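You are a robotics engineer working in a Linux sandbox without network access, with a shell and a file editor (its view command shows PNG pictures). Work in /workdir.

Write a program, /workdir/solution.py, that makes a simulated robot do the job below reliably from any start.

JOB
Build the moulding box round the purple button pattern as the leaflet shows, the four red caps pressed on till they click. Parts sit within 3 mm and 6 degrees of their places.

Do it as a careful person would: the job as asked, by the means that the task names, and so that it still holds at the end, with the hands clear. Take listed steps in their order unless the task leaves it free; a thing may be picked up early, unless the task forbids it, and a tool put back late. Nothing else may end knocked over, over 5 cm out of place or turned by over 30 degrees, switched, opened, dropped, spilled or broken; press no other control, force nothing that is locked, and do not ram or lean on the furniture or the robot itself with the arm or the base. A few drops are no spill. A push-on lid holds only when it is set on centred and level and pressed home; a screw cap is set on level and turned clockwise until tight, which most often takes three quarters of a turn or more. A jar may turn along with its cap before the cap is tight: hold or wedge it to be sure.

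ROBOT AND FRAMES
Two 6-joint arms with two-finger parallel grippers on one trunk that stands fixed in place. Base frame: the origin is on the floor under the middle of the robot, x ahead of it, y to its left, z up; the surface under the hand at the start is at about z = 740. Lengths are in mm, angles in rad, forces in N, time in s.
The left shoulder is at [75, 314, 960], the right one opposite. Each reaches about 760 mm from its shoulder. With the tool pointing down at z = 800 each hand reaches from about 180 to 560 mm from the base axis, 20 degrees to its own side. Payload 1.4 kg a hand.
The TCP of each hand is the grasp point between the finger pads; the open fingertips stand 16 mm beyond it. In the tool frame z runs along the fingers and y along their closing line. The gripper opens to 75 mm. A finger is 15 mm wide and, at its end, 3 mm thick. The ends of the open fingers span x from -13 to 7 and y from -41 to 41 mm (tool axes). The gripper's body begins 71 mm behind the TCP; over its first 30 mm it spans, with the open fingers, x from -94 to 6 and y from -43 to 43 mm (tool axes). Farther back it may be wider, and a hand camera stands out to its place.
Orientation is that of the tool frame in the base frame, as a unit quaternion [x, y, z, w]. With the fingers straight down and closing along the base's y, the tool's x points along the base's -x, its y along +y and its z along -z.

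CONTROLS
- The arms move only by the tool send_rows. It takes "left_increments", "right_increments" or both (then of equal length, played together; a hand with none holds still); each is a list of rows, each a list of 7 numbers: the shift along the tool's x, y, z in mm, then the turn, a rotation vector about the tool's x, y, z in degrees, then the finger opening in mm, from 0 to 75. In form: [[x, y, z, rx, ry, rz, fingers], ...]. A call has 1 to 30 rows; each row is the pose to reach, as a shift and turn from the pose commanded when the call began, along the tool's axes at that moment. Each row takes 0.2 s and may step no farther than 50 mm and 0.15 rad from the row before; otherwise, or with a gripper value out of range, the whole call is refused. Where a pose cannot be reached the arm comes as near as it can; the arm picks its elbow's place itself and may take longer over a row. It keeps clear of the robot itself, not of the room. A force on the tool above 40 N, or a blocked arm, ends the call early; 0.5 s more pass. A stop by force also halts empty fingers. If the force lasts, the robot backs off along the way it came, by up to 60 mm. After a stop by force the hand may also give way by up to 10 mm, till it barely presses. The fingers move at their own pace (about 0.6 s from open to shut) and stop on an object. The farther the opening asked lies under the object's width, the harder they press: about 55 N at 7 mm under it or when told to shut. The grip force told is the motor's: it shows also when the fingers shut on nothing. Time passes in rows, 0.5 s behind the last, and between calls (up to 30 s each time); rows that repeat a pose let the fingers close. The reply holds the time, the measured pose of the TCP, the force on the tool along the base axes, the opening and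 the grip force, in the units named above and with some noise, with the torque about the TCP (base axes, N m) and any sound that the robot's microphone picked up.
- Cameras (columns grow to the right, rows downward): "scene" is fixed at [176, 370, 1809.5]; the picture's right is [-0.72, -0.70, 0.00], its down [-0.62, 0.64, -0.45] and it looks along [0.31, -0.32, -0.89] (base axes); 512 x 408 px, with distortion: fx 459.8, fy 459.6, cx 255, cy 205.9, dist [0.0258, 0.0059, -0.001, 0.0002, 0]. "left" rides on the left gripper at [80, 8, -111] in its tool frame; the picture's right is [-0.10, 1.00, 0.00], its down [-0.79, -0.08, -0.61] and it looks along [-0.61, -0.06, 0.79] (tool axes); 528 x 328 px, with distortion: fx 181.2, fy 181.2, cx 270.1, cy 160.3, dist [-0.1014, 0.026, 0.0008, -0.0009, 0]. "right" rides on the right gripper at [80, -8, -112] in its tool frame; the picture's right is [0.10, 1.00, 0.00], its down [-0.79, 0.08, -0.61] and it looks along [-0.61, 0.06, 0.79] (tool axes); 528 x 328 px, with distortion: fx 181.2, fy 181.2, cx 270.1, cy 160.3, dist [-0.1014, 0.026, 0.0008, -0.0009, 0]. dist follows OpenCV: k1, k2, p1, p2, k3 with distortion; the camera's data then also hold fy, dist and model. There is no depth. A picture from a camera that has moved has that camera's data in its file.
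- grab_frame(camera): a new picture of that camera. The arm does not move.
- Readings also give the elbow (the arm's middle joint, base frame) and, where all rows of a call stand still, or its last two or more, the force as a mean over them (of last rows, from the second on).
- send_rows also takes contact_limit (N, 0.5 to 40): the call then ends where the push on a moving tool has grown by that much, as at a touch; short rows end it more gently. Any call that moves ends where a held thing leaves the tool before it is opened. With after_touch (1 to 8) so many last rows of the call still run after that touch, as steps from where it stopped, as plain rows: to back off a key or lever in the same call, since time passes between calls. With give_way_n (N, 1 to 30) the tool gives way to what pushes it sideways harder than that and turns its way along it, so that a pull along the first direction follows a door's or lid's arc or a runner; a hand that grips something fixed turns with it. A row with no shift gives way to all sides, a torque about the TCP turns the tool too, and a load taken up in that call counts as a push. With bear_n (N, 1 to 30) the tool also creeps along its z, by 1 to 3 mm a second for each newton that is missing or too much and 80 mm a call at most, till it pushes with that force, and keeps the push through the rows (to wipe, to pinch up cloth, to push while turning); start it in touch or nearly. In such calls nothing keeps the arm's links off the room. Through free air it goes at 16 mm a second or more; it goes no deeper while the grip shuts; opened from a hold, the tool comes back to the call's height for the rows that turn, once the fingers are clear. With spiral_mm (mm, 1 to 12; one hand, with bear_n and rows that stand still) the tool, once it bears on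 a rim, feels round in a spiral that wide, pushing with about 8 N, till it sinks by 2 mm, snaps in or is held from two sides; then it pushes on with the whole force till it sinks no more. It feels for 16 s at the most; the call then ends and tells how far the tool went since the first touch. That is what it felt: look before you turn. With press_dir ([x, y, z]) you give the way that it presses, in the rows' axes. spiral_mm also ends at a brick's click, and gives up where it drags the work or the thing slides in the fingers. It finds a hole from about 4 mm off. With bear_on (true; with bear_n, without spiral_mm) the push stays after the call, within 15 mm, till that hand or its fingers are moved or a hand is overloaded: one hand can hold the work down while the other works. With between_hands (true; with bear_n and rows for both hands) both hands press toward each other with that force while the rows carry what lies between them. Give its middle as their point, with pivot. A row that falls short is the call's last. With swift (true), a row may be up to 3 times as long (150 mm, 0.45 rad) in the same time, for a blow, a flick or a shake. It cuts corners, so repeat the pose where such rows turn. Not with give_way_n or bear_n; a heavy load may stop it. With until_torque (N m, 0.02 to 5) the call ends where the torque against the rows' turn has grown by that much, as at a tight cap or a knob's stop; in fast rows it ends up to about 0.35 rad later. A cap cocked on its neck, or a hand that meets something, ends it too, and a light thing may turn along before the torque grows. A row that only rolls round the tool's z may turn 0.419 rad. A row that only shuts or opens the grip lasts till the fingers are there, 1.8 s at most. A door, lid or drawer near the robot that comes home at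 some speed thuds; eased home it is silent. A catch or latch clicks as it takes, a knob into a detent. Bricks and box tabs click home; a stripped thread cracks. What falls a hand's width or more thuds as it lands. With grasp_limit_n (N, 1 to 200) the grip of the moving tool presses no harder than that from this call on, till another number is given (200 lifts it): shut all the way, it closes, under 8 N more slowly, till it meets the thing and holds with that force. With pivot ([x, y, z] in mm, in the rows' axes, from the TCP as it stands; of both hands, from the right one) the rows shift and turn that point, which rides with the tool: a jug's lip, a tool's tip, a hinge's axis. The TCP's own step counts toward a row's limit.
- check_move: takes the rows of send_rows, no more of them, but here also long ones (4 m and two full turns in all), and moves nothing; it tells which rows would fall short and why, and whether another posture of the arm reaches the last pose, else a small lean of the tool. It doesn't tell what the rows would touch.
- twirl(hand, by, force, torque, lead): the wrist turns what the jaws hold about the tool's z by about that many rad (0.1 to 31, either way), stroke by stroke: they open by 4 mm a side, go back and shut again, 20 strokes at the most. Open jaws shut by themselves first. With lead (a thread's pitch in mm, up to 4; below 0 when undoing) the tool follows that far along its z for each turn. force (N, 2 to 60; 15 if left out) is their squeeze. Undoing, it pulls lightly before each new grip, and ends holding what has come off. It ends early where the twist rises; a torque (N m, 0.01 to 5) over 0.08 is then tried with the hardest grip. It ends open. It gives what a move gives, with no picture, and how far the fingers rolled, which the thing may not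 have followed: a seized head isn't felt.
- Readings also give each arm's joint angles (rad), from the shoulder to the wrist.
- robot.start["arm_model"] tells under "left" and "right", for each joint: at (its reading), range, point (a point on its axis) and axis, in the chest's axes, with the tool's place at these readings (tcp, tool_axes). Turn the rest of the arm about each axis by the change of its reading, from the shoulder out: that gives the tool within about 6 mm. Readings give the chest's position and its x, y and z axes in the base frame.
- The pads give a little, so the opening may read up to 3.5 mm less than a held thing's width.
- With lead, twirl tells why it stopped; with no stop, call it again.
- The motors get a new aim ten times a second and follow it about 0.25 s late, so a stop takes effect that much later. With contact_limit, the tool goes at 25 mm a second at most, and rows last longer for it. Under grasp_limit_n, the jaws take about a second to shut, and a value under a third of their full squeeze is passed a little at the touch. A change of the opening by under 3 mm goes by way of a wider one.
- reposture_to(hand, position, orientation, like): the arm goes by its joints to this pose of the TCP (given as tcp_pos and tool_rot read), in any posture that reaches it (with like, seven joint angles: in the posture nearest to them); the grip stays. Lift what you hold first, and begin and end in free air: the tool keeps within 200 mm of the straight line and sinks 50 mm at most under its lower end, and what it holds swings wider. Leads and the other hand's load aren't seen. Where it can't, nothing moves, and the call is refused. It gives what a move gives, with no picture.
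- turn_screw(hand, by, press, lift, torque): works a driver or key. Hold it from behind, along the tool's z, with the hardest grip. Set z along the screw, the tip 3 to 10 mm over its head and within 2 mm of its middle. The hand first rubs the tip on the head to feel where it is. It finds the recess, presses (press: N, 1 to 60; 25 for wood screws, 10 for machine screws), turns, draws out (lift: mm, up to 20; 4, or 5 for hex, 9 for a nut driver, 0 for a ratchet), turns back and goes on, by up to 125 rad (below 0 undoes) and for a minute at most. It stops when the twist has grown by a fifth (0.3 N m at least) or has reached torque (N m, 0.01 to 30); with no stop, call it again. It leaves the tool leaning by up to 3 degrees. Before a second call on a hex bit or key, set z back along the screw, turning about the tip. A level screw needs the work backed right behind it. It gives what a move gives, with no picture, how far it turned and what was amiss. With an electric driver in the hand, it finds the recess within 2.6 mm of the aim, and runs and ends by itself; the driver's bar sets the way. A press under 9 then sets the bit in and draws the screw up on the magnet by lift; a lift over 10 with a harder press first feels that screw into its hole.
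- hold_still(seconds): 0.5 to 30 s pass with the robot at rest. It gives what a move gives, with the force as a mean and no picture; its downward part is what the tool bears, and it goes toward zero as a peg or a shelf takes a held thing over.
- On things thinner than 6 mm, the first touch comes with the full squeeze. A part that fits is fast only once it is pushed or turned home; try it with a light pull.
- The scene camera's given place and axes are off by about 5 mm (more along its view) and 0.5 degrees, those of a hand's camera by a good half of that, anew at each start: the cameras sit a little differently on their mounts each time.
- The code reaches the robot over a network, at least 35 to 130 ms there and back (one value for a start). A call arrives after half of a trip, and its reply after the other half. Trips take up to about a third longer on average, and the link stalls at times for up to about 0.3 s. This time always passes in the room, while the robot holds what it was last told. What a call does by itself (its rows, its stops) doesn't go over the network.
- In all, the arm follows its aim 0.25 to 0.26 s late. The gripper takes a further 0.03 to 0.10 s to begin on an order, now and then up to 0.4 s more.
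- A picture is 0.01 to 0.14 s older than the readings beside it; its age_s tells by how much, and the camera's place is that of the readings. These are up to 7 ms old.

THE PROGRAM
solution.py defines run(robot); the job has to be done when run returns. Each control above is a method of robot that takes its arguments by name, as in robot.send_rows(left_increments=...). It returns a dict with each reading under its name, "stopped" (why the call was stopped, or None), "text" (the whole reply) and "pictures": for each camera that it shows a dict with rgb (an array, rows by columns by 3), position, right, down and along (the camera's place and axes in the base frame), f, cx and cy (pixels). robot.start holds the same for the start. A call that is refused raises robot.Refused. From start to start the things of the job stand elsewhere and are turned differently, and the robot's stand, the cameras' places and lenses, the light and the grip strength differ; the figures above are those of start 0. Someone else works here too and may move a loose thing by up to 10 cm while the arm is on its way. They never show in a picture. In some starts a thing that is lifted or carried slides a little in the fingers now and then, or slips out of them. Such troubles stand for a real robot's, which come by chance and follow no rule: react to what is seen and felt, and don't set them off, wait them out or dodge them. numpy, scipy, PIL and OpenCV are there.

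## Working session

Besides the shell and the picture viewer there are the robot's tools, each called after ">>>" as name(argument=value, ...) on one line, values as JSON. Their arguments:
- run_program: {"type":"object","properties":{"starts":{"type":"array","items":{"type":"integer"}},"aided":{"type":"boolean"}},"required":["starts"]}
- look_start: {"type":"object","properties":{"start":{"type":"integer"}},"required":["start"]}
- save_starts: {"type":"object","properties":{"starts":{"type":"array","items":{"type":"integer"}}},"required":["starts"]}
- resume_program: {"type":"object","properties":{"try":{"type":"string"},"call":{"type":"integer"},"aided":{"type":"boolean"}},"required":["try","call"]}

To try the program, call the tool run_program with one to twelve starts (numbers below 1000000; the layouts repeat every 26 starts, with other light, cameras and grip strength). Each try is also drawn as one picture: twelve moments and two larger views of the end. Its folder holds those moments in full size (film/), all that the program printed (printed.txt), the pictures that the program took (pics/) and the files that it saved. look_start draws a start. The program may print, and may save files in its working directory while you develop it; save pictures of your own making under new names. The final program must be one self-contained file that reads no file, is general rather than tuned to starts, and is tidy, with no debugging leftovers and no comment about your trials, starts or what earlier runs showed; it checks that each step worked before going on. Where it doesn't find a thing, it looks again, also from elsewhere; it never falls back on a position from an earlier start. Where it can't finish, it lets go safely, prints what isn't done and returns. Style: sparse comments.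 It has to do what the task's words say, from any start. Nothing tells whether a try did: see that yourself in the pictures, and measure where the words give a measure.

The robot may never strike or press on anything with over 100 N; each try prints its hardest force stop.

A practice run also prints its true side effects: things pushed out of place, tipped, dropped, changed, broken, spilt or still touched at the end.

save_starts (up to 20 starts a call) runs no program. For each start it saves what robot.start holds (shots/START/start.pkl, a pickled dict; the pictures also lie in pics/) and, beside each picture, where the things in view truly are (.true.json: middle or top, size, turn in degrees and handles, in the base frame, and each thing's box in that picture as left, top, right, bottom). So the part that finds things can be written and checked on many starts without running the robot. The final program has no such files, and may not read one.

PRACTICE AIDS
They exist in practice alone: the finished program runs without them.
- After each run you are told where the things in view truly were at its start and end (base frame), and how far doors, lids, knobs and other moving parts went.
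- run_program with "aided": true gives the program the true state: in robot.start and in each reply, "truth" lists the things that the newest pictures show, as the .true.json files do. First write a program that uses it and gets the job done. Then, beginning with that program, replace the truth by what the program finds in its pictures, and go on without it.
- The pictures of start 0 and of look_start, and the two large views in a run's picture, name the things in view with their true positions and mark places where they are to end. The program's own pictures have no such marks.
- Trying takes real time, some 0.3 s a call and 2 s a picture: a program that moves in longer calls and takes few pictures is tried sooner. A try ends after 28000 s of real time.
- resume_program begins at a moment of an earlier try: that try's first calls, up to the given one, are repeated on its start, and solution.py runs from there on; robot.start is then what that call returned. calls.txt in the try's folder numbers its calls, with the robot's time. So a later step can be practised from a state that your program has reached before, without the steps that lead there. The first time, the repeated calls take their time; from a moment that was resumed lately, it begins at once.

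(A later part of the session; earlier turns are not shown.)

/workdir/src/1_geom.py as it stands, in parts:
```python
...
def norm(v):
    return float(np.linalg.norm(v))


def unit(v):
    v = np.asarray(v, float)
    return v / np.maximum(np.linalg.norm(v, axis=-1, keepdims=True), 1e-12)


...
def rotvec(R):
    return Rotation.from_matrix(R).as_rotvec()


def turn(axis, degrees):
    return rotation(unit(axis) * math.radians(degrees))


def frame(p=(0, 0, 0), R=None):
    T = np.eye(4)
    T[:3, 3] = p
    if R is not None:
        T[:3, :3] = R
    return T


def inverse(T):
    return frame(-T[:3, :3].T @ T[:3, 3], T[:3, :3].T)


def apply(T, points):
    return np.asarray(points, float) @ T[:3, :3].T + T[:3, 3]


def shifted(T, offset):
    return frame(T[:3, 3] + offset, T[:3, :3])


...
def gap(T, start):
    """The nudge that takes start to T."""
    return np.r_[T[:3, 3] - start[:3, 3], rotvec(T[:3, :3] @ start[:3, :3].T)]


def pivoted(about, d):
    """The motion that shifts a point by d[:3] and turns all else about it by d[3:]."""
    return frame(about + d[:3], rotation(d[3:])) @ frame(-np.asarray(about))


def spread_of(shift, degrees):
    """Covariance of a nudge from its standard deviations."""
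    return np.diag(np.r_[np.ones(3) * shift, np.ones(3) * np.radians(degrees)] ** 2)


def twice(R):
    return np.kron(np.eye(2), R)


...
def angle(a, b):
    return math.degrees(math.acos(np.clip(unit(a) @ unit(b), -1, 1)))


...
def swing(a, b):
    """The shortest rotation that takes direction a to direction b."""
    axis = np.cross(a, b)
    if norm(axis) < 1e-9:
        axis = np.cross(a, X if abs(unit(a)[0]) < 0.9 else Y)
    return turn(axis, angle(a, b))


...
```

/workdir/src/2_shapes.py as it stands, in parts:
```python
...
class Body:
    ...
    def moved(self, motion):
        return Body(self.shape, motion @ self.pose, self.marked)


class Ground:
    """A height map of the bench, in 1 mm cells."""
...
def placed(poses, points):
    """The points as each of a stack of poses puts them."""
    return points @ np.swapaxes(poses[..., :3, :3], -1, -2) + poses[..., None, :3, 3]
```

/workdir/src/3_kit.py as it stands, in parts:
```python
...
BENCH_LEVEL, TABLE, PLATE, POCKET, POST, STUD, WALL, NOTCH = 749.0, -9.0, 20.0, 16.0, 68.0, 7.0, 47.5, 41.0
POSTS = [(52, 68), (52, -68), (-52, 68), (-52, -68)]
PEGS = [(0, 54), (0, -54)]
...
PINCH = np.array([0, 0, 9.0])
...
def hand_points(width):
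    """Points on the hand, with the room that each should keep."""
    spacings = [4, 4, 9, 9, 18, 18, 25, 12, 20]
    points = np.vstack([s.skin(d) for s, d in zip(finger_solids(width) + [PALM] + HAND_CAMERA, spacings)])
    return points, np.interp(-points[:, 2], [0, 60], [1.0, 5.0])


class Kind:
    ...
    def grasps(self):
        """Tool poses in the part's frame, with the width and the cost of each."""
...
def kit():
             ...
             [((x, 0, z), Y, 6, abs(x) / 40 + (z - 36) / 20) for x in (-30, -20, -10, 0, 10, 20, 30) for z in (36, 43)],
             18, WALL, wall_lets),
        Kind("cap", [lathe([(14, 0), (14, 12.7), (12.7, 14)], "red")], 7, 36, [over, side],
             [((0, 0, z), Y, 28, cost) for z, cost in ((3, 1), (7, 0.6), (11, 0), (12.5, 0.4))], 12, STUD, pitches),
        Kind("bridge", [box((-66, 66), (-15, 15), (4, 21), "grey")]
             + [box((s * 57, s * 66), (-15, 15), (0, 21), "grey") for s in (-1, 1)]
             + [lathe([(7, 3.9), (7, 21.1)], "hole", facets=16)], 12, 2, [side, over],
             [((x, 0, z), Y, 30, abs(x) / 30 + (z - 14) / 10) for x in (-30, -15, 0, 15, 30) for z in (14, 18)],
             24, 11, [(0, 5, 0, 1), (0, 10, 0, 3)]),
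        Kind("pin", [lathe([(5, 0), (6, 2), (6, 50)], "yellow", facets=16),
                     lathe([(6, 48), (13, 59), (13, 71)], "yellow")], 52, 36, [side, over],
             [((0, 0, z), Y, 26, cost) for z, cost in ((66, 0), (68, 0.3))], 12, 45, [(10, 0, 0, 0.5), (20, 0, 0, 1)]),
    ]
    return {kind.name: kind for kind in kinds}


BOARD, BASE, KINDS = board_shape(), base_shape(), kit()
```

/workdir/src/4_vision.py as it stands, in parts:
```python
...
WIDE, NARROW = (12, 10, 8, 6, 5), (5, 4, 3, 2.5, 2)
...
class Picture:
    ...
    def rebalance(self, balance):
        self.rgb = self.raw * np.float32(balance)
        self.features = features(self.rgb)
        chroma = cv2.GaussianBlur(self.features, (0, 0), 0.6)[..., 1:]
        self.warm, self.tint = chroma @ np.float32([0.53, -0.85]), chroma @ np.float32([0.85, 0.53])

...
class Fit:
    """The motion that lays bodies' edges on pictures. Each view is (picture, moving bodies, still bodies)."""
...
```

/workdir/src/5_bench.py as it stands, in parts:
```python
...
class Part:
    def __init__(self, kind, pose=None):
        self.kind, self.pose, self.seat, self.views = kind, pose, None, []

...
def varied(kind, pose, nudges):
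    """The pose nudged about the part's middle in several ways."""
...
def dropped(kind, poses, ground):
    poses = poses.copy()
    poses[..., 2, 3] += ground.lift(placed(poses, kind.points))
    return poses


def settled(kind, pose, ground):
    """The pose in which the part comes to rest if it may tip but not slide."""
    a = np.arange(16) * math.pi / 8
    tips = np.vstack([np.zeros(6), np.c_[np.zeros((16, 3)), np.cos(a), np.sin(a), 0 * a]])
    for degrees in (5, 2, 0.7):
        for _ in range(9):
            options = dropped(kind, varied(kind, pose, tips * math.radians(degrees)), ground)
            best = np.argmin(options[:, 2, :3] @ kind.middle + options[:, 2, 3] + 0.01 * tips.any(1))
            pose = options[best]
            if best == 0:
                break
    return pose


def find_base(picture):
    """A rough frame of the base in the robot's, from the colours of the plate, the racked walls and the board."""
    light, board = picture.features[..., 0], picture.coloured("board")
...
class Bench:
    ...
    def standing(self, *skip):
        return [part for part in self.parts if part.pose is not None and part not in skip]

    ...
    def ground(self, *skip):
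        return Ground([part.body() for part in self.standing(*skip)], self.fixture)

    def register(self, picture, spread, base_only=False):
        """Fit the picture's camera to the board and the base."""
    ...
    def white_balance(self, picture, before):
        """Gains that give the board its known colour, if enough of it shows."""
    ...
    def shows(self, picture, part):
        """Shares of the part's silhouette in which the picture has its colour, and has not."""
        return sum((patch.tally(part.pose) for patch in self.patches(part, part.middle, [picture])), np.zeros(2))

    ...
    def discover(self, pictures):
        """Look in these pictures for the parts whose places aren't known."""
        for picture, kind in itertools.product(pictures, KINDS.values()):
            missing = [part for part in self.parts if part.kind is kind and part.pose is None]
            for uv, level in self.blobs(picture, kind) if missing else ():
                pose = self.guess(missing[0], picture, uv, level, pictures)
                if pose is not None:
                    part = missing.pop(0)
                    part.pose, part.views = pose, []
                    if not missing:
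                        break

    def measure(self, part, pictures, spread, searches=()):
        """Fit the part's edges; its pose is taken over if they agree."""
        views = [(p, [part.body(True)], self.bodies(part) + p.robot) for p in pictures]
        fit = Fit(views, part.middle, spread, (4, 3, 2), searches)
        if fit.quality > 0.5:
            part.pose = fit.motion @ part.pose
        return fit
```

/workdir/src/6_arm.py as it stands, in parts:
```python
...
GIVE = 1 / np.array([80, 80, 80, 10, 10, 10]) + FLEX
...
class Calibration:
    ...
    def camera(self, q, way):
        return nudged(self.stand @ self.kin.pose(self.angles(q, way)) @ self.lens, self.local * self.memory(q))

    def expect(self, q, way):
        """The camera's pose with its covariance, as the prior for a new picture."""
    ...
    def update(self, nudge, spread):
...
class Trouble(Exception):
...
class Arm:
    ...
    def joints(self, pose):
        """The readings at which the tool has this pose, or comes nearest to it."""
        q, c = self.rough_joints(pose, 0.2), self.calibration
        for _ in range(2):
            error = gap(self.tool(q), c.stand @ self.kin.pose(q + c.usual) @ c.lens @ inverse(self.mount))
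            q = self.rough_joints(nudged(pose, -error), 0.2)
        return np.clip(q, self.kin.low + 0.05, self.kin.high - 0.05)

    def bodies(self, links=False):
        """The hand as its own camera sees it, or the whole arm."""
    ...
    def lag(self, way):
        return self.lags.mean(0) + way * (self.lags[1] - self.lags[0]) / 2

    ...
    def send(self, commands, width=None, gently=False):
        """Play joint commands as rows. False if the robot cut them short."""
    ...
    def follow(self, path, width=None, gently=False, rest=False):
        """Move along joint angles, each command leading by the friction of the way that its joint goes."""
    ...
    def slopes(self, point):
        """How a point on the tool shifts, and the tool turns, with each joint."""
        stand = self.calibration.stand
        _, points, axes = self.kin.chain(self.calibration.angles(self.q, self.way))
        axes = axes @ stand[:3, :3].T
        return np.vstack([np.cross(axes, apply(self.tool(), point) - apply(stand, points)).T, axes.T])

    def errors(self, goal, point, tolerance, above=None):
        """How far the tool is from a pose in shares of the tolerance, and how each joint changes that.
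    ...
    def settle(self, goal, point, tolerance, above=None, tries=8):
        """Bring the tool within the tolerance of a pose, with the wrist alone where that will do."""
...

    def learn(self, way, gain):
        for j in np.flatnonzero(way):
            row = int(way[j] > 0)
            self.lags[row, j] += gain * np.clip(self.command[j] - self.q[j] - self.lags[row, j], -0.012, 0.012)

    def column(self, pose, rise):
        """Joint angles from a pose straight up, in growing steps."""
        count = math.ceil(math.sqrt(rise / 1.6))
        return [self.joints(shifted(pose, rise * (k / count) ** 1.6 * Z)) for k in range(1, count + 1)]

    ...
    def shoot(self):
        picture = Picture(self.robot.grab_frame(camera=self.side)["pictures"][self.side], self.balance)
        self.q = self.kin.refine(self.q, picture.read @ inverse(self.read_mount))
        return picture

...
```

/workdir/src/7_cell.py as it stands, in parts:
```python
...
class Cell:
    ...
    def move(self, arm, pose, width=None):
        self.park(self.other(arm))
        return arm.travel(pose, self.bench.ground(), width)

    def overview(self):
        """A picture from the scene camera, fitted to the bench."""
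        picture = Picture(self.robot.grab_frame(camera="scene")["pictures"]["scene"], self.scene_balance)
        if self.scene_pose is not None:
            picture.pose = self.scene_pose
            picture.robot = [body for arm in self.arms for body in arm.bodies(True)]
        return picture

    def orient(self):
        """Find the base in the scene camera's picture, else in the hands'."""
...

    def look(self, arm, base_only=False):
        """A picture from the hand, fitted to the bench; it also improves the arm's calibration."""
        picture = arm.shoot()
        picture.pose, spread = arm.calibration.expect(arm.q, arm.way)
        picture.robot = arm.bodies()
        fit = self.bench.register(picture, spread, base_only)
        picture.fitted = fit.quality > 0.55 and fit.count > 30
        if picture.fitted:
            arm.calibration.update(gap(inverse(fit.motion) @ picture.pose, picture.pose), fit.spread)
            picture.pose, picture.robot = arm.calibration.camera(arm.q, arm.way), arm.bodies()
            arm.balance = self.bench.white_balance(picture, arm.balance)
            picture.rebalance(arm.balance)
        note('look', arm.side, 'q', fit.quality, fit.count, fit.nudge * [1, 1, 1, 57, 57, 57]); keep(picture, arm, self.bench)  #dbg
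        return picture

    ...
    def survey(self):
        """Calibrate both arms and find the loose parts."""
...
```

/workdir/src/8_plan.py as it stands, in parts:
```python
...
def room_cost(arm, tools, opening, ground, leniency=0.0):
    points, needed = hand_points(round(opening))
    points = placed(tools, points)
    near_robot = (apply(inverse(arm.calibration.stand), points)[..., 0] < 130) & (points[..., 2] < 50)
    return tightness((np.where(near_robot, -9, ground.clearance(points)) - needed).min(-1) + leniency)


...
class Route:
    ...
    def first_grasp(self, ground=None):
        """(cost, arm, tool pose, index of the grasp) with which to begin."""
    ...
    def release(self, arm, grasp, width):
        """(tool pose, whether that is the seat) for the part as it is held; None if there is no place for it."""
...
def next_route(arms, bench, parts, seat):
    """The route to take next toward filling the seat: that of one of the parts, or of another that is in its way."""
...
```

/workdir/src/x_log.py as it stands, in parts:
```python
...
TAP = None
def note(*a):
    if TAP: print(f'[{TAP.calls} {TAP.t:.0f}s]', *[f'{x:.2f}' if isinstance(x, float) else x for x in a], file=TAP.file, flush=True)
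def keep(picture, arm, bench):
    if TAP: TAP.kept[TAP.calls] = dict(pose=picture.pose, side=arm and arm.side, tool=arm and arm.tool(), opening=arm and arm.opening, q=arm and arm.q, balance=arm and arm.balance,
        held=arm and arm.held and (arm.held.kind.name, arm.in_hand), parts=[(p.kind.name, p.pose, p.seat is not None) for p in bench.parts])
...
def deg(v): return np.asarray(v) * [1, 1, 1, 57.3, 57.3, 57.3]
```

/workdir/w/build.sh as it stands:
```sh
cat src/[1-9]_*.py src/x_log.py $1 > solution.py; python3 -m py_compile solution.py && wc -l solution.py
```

```bash
cd /workdir; python3 - <<'EOF'
import re
def sub(f, a, b, n=1):
    s=open(f).read(); assert s.count(a)>=1, (f,a); open(f,'w').write(s.replace(a,b,n))
sub('src/5_bench.py','''            if best == 0:
                break
    return pose
''','''            if best == 0:
                break
    up = pose[:3, np.abs(pose[2, :3]).argmax()]
    if angle(up, Z * up[2]) < 1.3:
        pose = dropped(kind, varied(kind, pose, np.r_[0, 0, 0, rotvec(swing(up, Z * up[2]))][None])[0], ground)
    return pose
''')
s=open('src/5_bench.py').read()
s+='''
    def locate(self, part, pictures, doubt=5.0):
        """Measure a part that lies within some millimetres of where it is thought to. False if it doesn't show there."""
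        before = part.pose
        fit = self.measure(part, pictures, spread_of((doubt, doubt, 0.6), (2, 2, 2 * doubt)), (WIDE, NARROW)[doubt < 3:])
        note('locate', part.kind.name, fit.quality, fit.count, deg(fit.nudge))  #dbg
        rest = settled(part.kind, part.pose, self.ground(part))
        if fit.quality > 0.5 and angle(rest[:3, 2], part.pose[:3, 2]) < 5 and abs(rest[2, 3] - part.pose[2, 3]) < 3:
            part.pose, level = rest, np.abs(rest[2, :3]).max() > 0.9999
            fit = self.measure(part, pictures, spread_of((2, 2, 0.15 if level else 0.6), (0.3, 0.3, 3) if level else 2))
            note('  again', fit.quality, fit.count, deg(fit.nudge), part.middle, angle(part.pose[:3, 2], Z))  #dbg
        if fit.quality < 0.6:
            part.pose = before
        return fit.quality >= 0.6

    def review(self, pictures):
        """Check the loose parts against new pictures, and look in them for those that have been moved."""
        unseen = []
        for part in self.standing():
            if part.seat is None:
                pro, con = max((self.shows(picture, part) for picture in pictures), key=sum)
                if con > 0.4 and con > 2 * pro:
                    note('gone', part.kind.name, part.middle, pro, con)  #dbg
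                    part.pose = None
                elif pro < 0.15:
                    unseen.append(part)
        self.discover(pictures)
'''
open('src/5_bench.py','w').write(s)
sub('src/5_bench.py','''                    part.pose, part.views = pose, []
''','''                    part.pose = pose
                    note('found', kind.name, part.middle, angle(pose[:3, 2], Z))  #dbg
''')
sub('src/5_bench.py','self.kind, self.pose, self.seat, self.views = kind, pose, None, []','self.kind, self.pose, self.seat = kind, pose, None')
sub('src/7_cell.py','''    def look(self, arm, base_only=False):
        """A picture from the hand, fitted to the bench; it also improves the arm's calibration."""
        picture = arm.shoot()
        picture.pose, spread = arm.calibration.expect(arm.q, arm.way)
        picture.robot = arm.bodies()
        fit = self.bench.register(picture, spread, base_only)
        picture.fitted = fit.quality > 0.55 and fit.count > 30
        if picture.fitted:
            arm.calibration.update(gap(inverse(fit.motion) @ picture.pose, picture.pose), fit.spread)
            picture.pose, picture.robot = arm.calibration.camera(arm.q, arm.way), arm.bodies()
            arm.balance = self.bench.white_balance(picture, arm.balance)
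            picture.rebalance(arm.balance)
''','''    def look(self, arm, base_only=False, touching=False):
        """A picture from the hand, fitted to the bench. With the hand free it also improves the arm's calibration."""
        picture = arm.shoot()
        picture.pose, spread = arm.calibration.expect(arm.q, arm.way)
        picture.robot = arm.bodies()
        fit = self.bench.register(picture, spread + touching * spread_of(1.2, 0.5), base_only)
        picture.fitted = fit.quality > 0.55 and fit.count > 30
        if picture.fitted:
            correction = inverse(fit.motion)
            if not touching:
                arm.calibration.update(gap(correction @ picture.pose, picture.pose), fit.spread)
            picture.pose, picture.robot = correction @ picture.pose, [body.moved(correction) for body in picture.robot]
            arm.balance = self.bench.white_balance(picture, arm.balance)
            picture.rebalance(arm.balance)
        picture.tool = picture.pose @ inverse(arm.mount)
''')
sub('src/7_cell.py',"fit.nudge * [1, 1, 1, 57, 57, 57]); keep","deg(fit.nudge), 'sd', deg(np.sqrt(fit.spread.diagonal()))); keep")
sub('src/3_kit.py','24, 11, [(0, 5, 0, 1)','24, 6.5, [(0, 5, 0, 1)')
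sub('src/3_kit.py','12, 45, [(10, 0','12, 46, [(10, 0')
sub('src/6_arm.py','''    def learn(self, way, gain):''','''    def plunge(self, point, depth):
        """Let a point on the tool down by the shoulder alone, so that the other joints keep their aim."""
        step = np.eye(6)[1] * -depth / self.slopes(point)[2, 1]
        self.follow([self.q + step * share for share in (0.3, 0.55, 0.8, 1)], gently=True)

    def lower(self, goal, beyond=0.0, pace=4.0):
        """Go straight down to a pose, and aim some millimetres beyond it."""
        heights = np.arange(-beyond, self.tool()[2, 3] - goal[2, 3] - pace / 2, pace)[::-1]
        self.follow([self.joints(shifted(goal, h * Z)) for h in heights if h > -beyond] +
                    [self.joints(shifted(goal, -beyond * Z))], gently=True)

    def press(self, point, forces):
        """Push down at a point on the tool with these forces in turn, and ease off. True if something clicks."""
        q, give = self.q, GIVE * (self.slopes(point)[2] / -1000)
        push = [q + self.lag(np.sign(give) * np.minimum(np.abs(give) * force / 0.02, 1)) + give * force for force in forces]
        self.send(push + push[-1:])
        note('press', forces[-1], (self.q - q) * 1000, self.reply[self.side + '_contact_force'])  #dbg
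        return "click" in self.reply["text"]

    def learn(self, way, gain):''')
EOF
cat > src/9_job.py <<'EOF'


# ---------------------------------------------------------------- the job

STEPS = ([("pattern", frame((0, 0, POCKET), turn(Z, -90)))]
         + [("cone", frame((x, y, PLATE))) for x, y in PEGS]
         + [("notched wall", frame((x, 0, PLATE), turn(Z, 90))) for x in (52, -52)]
         + [("short wall", frame((0, y, PLATE))) for y in (-68, 68)]
         + [("cap", frame((x, y, POST))) for x, y in POSTS]
         + [("bridge", frame((0, 0, PLATE + NOTCH - 4))), ("pin", frame((0, 0, POCKET + 16)))])


def tolerances(shift, degrees):
    return np.r_[np.ones(3) * shift, np.ones(3) * np.radians(degrees)]


def squeezed(kind, in_hand, grasp):
    """The part's pose in the tool's frame once the jaws have centred and aligned it."""
    axis = unit(in_hand[1, :3] * [1, 1, 0]) if kind.round else grasp[:3, 1]
    centre = apply(in_hand @ grasp, PINCH)
    return pivoted(centre, np.r_[0, -centre[1], 0, rotvec(swing(in_hand[:3, :3] @ axis, Y))]) @ in_hand


def misfit(kind, pose, seat):
    """How far a part is from its seat: sideways and upward in mm, and in degrees."""
    offset = apply(pose, kind.middle) - apply(seat, kind.middle)
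    turned = min(norm(gap(pose, seat @ spin)[3:]) for spin in kind.spins)
    return np.array([norm(offset[:2]), offset[2], angle(pose[:3, 2], Z) if kind.round else math.degrees(turned)])


class Job(Cell):
    def roomy(self, arm, tool, width, ground, extras):
        """The widest of these openings at which the fingers have room."""
        openings = [min(width + extra, 75) for extra in extras]
        return next((w for w in openings if room_cost(arm, tool[None], w, ground)[0] < 1), openings[-1])

    def gauge(self, arm, picture, shift, degrees, searches=()):
        """Measure how the held part sits between the jaws; it may have moved by so much in their plane."""
        tool, flat = picture.tool, np.diag([1.0, 0, 1])
        up = tool[2, :3] @ flat
        spread = spread_of(0.2, 0.3)
        spread[:3, :3] += flat * shift[0] ** 2 + np.outer(up, up) * (shift[1] ** 2 - shift[0] ** 2)
        spread[4, 4] += math.radians(degrees) ** 2
        R, body = twice(tool[:3, :3]), Body(arm.held.kind.shape, tool @ arm.in_hand, True)
        fit = Fit([(picture, [body], self.bench.bodies() + picture.robot[:1])], apply(tool, PINCH), R @ spread @ R.T,
                  (3, 2, 2), searches)
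        note('gauge', fit.quality, fit.count, deg(fit.nudge), 'sd', deg(np.sqrt(fit.spread.diagonal())))  #dbg
        if fit.quality > 0.55:
            arm.in_hand = inverse(tool) @ fit.motion @ body.pose
        keep(picture, arm, self.bench)  #dbg
        return fit.quality > 0.55

    def fetch(self, route):
        """Take the route's part. The arm that holds it, or None if things have turned out to lie otherwise."""
        part, kind, bench = route.part, route.kind, self.bench
        cost, arm, tool, index = route.first_grasp()
        grasp, width, planned = kind.grasps[0][index], kind.grasps[1][index], part.pose
        twisted = not kind.round and abs((inverse(planned) @ tool)[:3, 1] @ np.cross(grasp[:3, 1], Z)) > 0.25
        opening = 75 if twisted else self.roomy(arm, tool, width, route.ground, (18, 14, 10, 7))
        tips = apply(tool, hand_points(round(opening))[0])[:, 2].min()
        rise = max(apply(planned, kind.points)[:, 2].max() - tips + 12, 20)
        note('FETCH', kind.name, arm.side, cost, part.middle, 'lean', angle(tool[:3, 2], -Z), 'opening', opening, 'rise', rise)  #dbg
        self.move(arm, shifted(tool, rise * Z), opening)
        pictures = [self.look(arm)]
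        bench.review(pictures)
        if part.pose is None or not bench.locate(part, pictures):
            part.pose = None
            return None
        if np.abs(placed(np.array([part.pose, planned]), kind.points).T @ [1, -1]).max() > 5:
            return None
        tool = part.pose @ inverse(planned) @ tool
        arm.lower(tool, pace=8)
        tolerance = tolerances((1.2, 1.2, 1.2), 2)
        for _ in range(4):
            arm.settle(tool, PINCH, tolerance)
            picture, planned = self.look(arm), part.pose
            if not bench.locate(part, pictures + [picture], 1.5):
                arm.follow(arm.column(arm.tool(), rise))
                return None
            tool = part.pose @ inverse(planned) @ tool
            if np.abs(arm.errors(tool, PINCH, tolerance)[0]).max() < 1.3:
                break
        arm.rest(0)
        arm.send([arm.command])
        note('shut', arm.opening, width)  #dbg
        if not width - 4.5 < arm.opening < width + 1.5:
            arm.rest(opening)
            arm.follow(arm.column(arm.tool(), rise))
            return None
        arm.held, arm.held_width = part, width
        arm.in_hand = squeezed(kind, inverse(arm.tool()) @ part.pose, grasp)
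        bench.parts.remove(part)
        picture = self.look(arm, touching=True)
        arm.in_hand = squeezed(kind, inverse(picture.tool) @ part.pose, grasp)
        self.gauge(arm, picture, (0.6, 0.1), 1)
        arm.follow(arm.column(arm.tool(), 30))
        self.gauge(arm, self.look(arm), (0, 1.5), 2)
        return arm

    def align(self, arm, goal, above, tolerance):
        """Hover with the held part where the shoulder will bring it to a pose."""
        for _ in range(5):
            taken = arm.in_hand
            self.gauge(arm, self.look(arm, True), (0, 1), 1)
            tool, foot = goal @ inverse(arm.in_hand), arm.in_hand[:3, 3]
            error = arm.errors(tool, foot, tolerance, above)[0]
            note('ALIGN', deg(error * tolerance))  #dbg
            if np.abs(error).max() < 1.3:
                break
            arm.settle(tool, foot, tolerance, above)

    def insert(self, arm, goal, seat):
        """Let the held part into its seat as far as the goal."""
        kind = arm.held.kind
        depth = max(kind.entry - (apply(goal, kind.points)[:, 2].min() - seat[2, 3]), 0)
        mouth = shifted(goal, depth * Z)
        tolerance = tolerances((0.3, 0.3, 2), (1.5, 1.5, 10) if kind.round else (0.6, 0.6, 0.25))
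        self.move(arm, shifted(mouth, 12 * Z) @ inverse(arm.in_hand))
        self.gauge(arm, self.look(arm, True), (0, 3), 3)
        for attempt in range(6):
            arm.lower(shifted(mouth, 5 * Z) @ inverse(arm.in_hand))
            self.align(arm, mouth, 4.5, tolerance)
            foot = arm.in_hand[:3, 3]
            arm.plunge(foot, apply(arm.tool(), foot)[2] - mouth[2, 3] + min(depth + 2, 7))
            note('PLUNGED read', deg(gap(arm.tool() @ arm.in_hand, mouth)))  #dbg
            picture = self.look(arm, True, True)
            self.gauge(arm, picture, (0, 1), 1)
            sunk = mouth[2, 3] - apply(picture.tool, arm.in_hand[:3, 3])[2]
            note('PLUNGED', deg(gap(picture.tool @ arm.in_hand, mouth)))  #dbg
            if sunk > min(depth - 1.5, 2.5):
                break
            arm.follow(arm.column(arm.tool(), 10), gently=True)
        arm.lower(goal @ inverse(arm.in_hand), 3)
        note('LOWERED read', deg(gap(arm.tool() @ arm.in_hand, goal)))  #dbg
        if kind.name == "cap":
            for force in (6, 12, 18, 24, 30):
                if arm.press(arm.in_hand[:3, 3], [force - 3, force]):
                    break
        arm.rest()
        picture = self.look(arm, True, True)
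        self.gauge(arm, picture, (0, 1), 1)
        note('LOWERED', deg(gap(picture.tool @ arm.in_hand, goal)))  #dbg

    def let_go(self, arm):
        part, tool = arm.held, arm.tool()
        opening = self.roomy(arm, tool, arm.held_width, self.bench.ground(), (14, 10, 7, 5))
        part.pose, arm.held = tool @ arm.in_hand, None
        self.bench.parts.append(part)
        arm.rest(opening)
        arm.follow(arm.column(arm.tool(), 40), gently=True)
        return part

    def deliver(self, arm, route):
        plan = route.release(arm, inverse(arm.in_hand), arm.held_width)
        tool, final = plan or (route.part.pose @ inverse(arm.in_hand), False)
        goal = tool @ arm.in_hand
        note('DELIVER', final, goal[:3, 3], 'tilt', angle(goal[:3, 2], Z), 'lean', angle(tool[:3, 2], -Z))  #dbg
        if final:
            self.insert(arm, goal, route.seat)
        else:
            self.move(arm, shifted(goal, 16 * Z) @ inverse(arm.in_hand))
            self.gauge(arm, self.look(arm), (0, 3), 3)
            self.align(arm, shifted(goal, 14 * Z), 4, tolerances((0.6, 0.6, 2), 1.5))
            arm.lower(goal @ inverse(arm.in_hand), 2)
        part = self.let_go(arm)
        if final:
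            part.pose = min((route.seat @ spin for spin in part.kind.spins), key=lambda T: norm(gap(T, goal)[3:]))
            fit = self.bench.measure(part, [self.look(arm, True)], spread_of((1, 1, 3), 3), (NARROW,))
            off = misfit(part.kind, part.pose, route.seat)
            note('CHECK', part.kind.name, fit.quality, fit.count, off, deg(fit.nudge))  #dbg
            if fit.quality > 0.5 and (np.abs(off) < (2.2, 2.2, 4.5)).all():
                part.seat = route.seat
                return True
        else:
            part.pose = settled(part.kind, part.pose, self.bench.ground(part))
            self.bench.locate(part, [self.look(arm)])
        return False

    def loose(self, name):
        """The loose parts of a kind, looked for afresh if none is known."""
        def known():
            return [part for part in self.bench.standing() if part.kind.name == name and part.seat is None]
        if not known():
            self.bench.discover([self.overview()])
        if not known():
            self.survey()
        if not known():
            raise Trouble(f"no loose {name} was found")
        return known()

    def fill(self, name, seat):
        for _ in range(10):
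            try:
                route = next_route(self.arms, self.bench, self.loose(name), seat)
                if route is None:
                    raise Trouble(f"the {name} can't be brought to its place")
                arm = self.fetch(route)
                if arm and self.deliver(arm, route):
                    return
            except Dropped:
                note('DROPPED')  #dbg
                for arm in self.arms:
                    if arm.held:
                        self.bench.parts.append(Part(arm.held.kind))
                        arm.held = None
                        arm.follow(arm.column(arm.tool(), 40))
        raise Trouble(f"the {name} would not go into its place")
EOF
cat >> src/x_log.py <<'EOF'
def _kind(name): return KINDS[name]
class _P(pickle.Pickler):
    def persistent_id(self, o): return 'robot' if isinstance(o, Tap) else ('kind', o.name) if isinstance(o, Kind) else ('cls', o.__name__) if isinstance(o, type) and globals().get(o.__name__) is o else None
class _U(pickle.Unpickler):
    def persistent_load(self, i): return TAP if i == 'robot' else KINDS[i[1]] if i[0] == 'kind' else globals()[i[1]]
def checkpoint(job, k):
    fixture, job.bench.fixture = job.bench.fixture, None
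    with open(f'state_{k}_{TAP.calls}.pkl', 'wb') as f: _P(f).dump(job)
    job.bench.fixture = fixture
def restore(path):
    job = _U(open(path, 'rb')).load(); job.bench.fixture = Ground([Body(BOARD), Body(BASE)])
    if TAP: TAP.calls = int(path.split('_')[-1][:-4])
    return job
EOF
cat > w/j1.py <<'EOF'


@logged
def run(robot):
    import os
    print(os.getcwd(), os.path.exists('/workdir/runs'))
    job = Job(robot); job.orient(); job.survey()
    for k, (name, seat) in enumerate(STEPS[:4]):
        note('=====', k, name)
        try: checkpoint(job, k)
        except Exception as e: note('checkpoint failed', e)
        job.fill(name, seat)
EOF
sh w/build.sh w/j1.py
```

```text
1914 solution.py
```

>>> run_program(starts=[2,11], aided=true)

```text
start 2: the program ran to its end; ended at 441 s after 292 calls; force stops 0; side effects: none; picture: runs/013_start2/film.png
truly, at the start (base frame, mm): purple button pattern middle [334.0, -63.0, 758.0], turned 109.0 degrees; green locating cone middle [338.0, 158.0, 759.0], turned -73.0 degrees; notched mould wall middle [545.0, 275.0, 773.0], turned -90.0 degrees; short mould wall middle [425.0, 275.0, 773.0], turned -90.0 degrees; green locating cone middle [355.0, -166.0, 759.0], turned -38.0 degrees; notched mould wall middle [605.0, 275.0, 773.0], turned -90.0 degrees; short mould wall middle [485.0, 275.0, 773.0], turned -90.0 degrees; grey sprue bridge middle [574.0, -288.0, 757.0], turned 178.0 degrees; yellow sprue pin middle [392.0, -320.0, 784.0], turned 158.0 degrees; red post cap middle [486.0, -216.0, 756.0], turned -106.0 degrees; red post cap middle [330.0, -331.0, 756.0], turned 177.0 degrees; red post cap middle [380.0, -243.0, 756.0], turned -60.0 degrees; red post cap middle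 [465.0, -395.0, 747.0], turned 9.0 degrees; slotted mould base middle [515.0, 30.0, 786.0], turned -90.0 degrees; mould work board middle [580.0, 30.0, 757.0], turned -90.0 degrees
truly, at the end (base frame, mm): purple button pattern middle [515.0, 31.0, 773.0], turned -90.0 degrees; green locating cone middle [515.0, 84.0, 779.0], turned -14.0 degrees; notched mould wall middle [567.0, 30.0, 793.0], turned -90.0 degrees; short mould wall middle [425.0, 275.0, 773.0], turned -90.0 degrees; green locating cone middle [515.0, -24.0, 779.0], turned -115.0 degrees; notched mould wall middle [605.0, 275.0, 773.0], turned -90.0 degrees; short mould wall middle [485.0, 275.0, 773.0], turned -90.0 degrees; grey sprue bridge middle [574.0, -289.0, 757.0], turned 178.0 degrees; yellow sprue pin middle [392.0, -320.0, 784.0], turned 158.0 degrees; red post cap middle [486.0, -216.0, 756.0], turned -106.0 degrees; red post cap middle [330.0, -331.0, 756.0], turned 177.0 degrees; red post cap middle [380.0, -243.0, 756.0], turned -60.0 degrees; red post cap middle [465.0, -395.0, 747.0], turned 9.0 degrees; slotted mould base middle [515.0, 30.0, 786.0], turned -90.0 degrees; mould work board middle [580.0, 30.0, 757.0], turned -90.0 degrees; mould leaflet middle [744.0, 30.0, 882.0], turned -90.0 degrees
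/workdir/runs/013_start2 True
cpu 85 calls 292

start 11: the program ran to its end; ended at 587 s after 399 calls; force stops 0; side effects: none; picture: runs/013_start11/film.png
truly, at the start (base frame, mm): purple button pattern middle [315.0, -20.0, 758.0], turned -90.0 degrees; green locating cone middle [253.0, -147.0, 750.0], turned -173.0 degrees; notched mould wall middle [495.0, 225.0, 773.0], turned -90.0 degrees; short mould wall middle [375.0, 225.0, 773.0], turned -90.0 degrees; green locating cone middle [456.0, -215.0, 759.0], turned -134.0 degrees; notched mould wall middle [555.0, 225.0, 773.0], turned -90.0 degrees; short mould wall middle [435.0, 225.0, 773.0], turned -90.0 degrees; grey sprue bridge middle [498.0, -339.0, 757.0], turned 6.0 degrees; yellow sprue pin middle [344.0, -384.0, 784.0], turned -14.0 degrees; red post cap middle [563.0, -188.0, 756.0], turned -64.0 degrees; red post cap middle [390.0, -369.0, 756.0], turned -171.0 degrees; red post cap middle [298.0, -158.0, 756.0], turned -75.0 degrees; red post cap middle [569.0, -329.0, 756.0], turned 80.0 degrees; slotted mould base middle [465.0, -20.0, 786.0], turned -90.0 degrees; mould work board middle [530.0, -20.0, 757.0], turned -90.0 degrees; mould leaflet middle [694.0, -20.0, 882.0], turned -90.0 degrees
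truly, at the end (base frame, mm): purple button pattern middle [465.0, -20.0, 773.0], turned 90.0 degrees; green locating cone middle [466.0, -73.0, 779.0], turned 102.0 degrees; notched mould wall middle [495.0, 224.0, 773.0], turned -90.0 degrees; green locating cone middle [465.0, 34.0, 779.0], turned -89.0 degrees; notched mould wall middle [517.0, -20.0, 793.0], turned -90.0 degrees; short mould wall middle [435.0, 225.0, 773.0], turned -90.0 degrees; grey sprue bridge middle [498.0, -339.0, 757.0], turned 6.0 degrees; yellow sprue pin middle [344.0, -384.0, 784.0], turned -14.0 degrees; red post cap middle [563.0, -188.0, 756.0], turned -64.0 degrees; red post cap middle [390.0, -369.0, 756.0], turned -171.0 degrees; red post cap middle [298.0, -158.0, 756.0], turned -75.0 degrees; red post cap middle [569.0, -329.0, 756.0], turned 80.0 degrees; slotted mould base middle [465.0, -20.0, 786.0], turned -90.0 degrees; mould work board middle [530.0, -20.0, 757.0], turned -90.0 degrees; mould leaflet middle [694.0, -20.0, 882.0], turned -90.0 degrees
/workdir/runs/013_start11 True
cpu 111 calls 399
```

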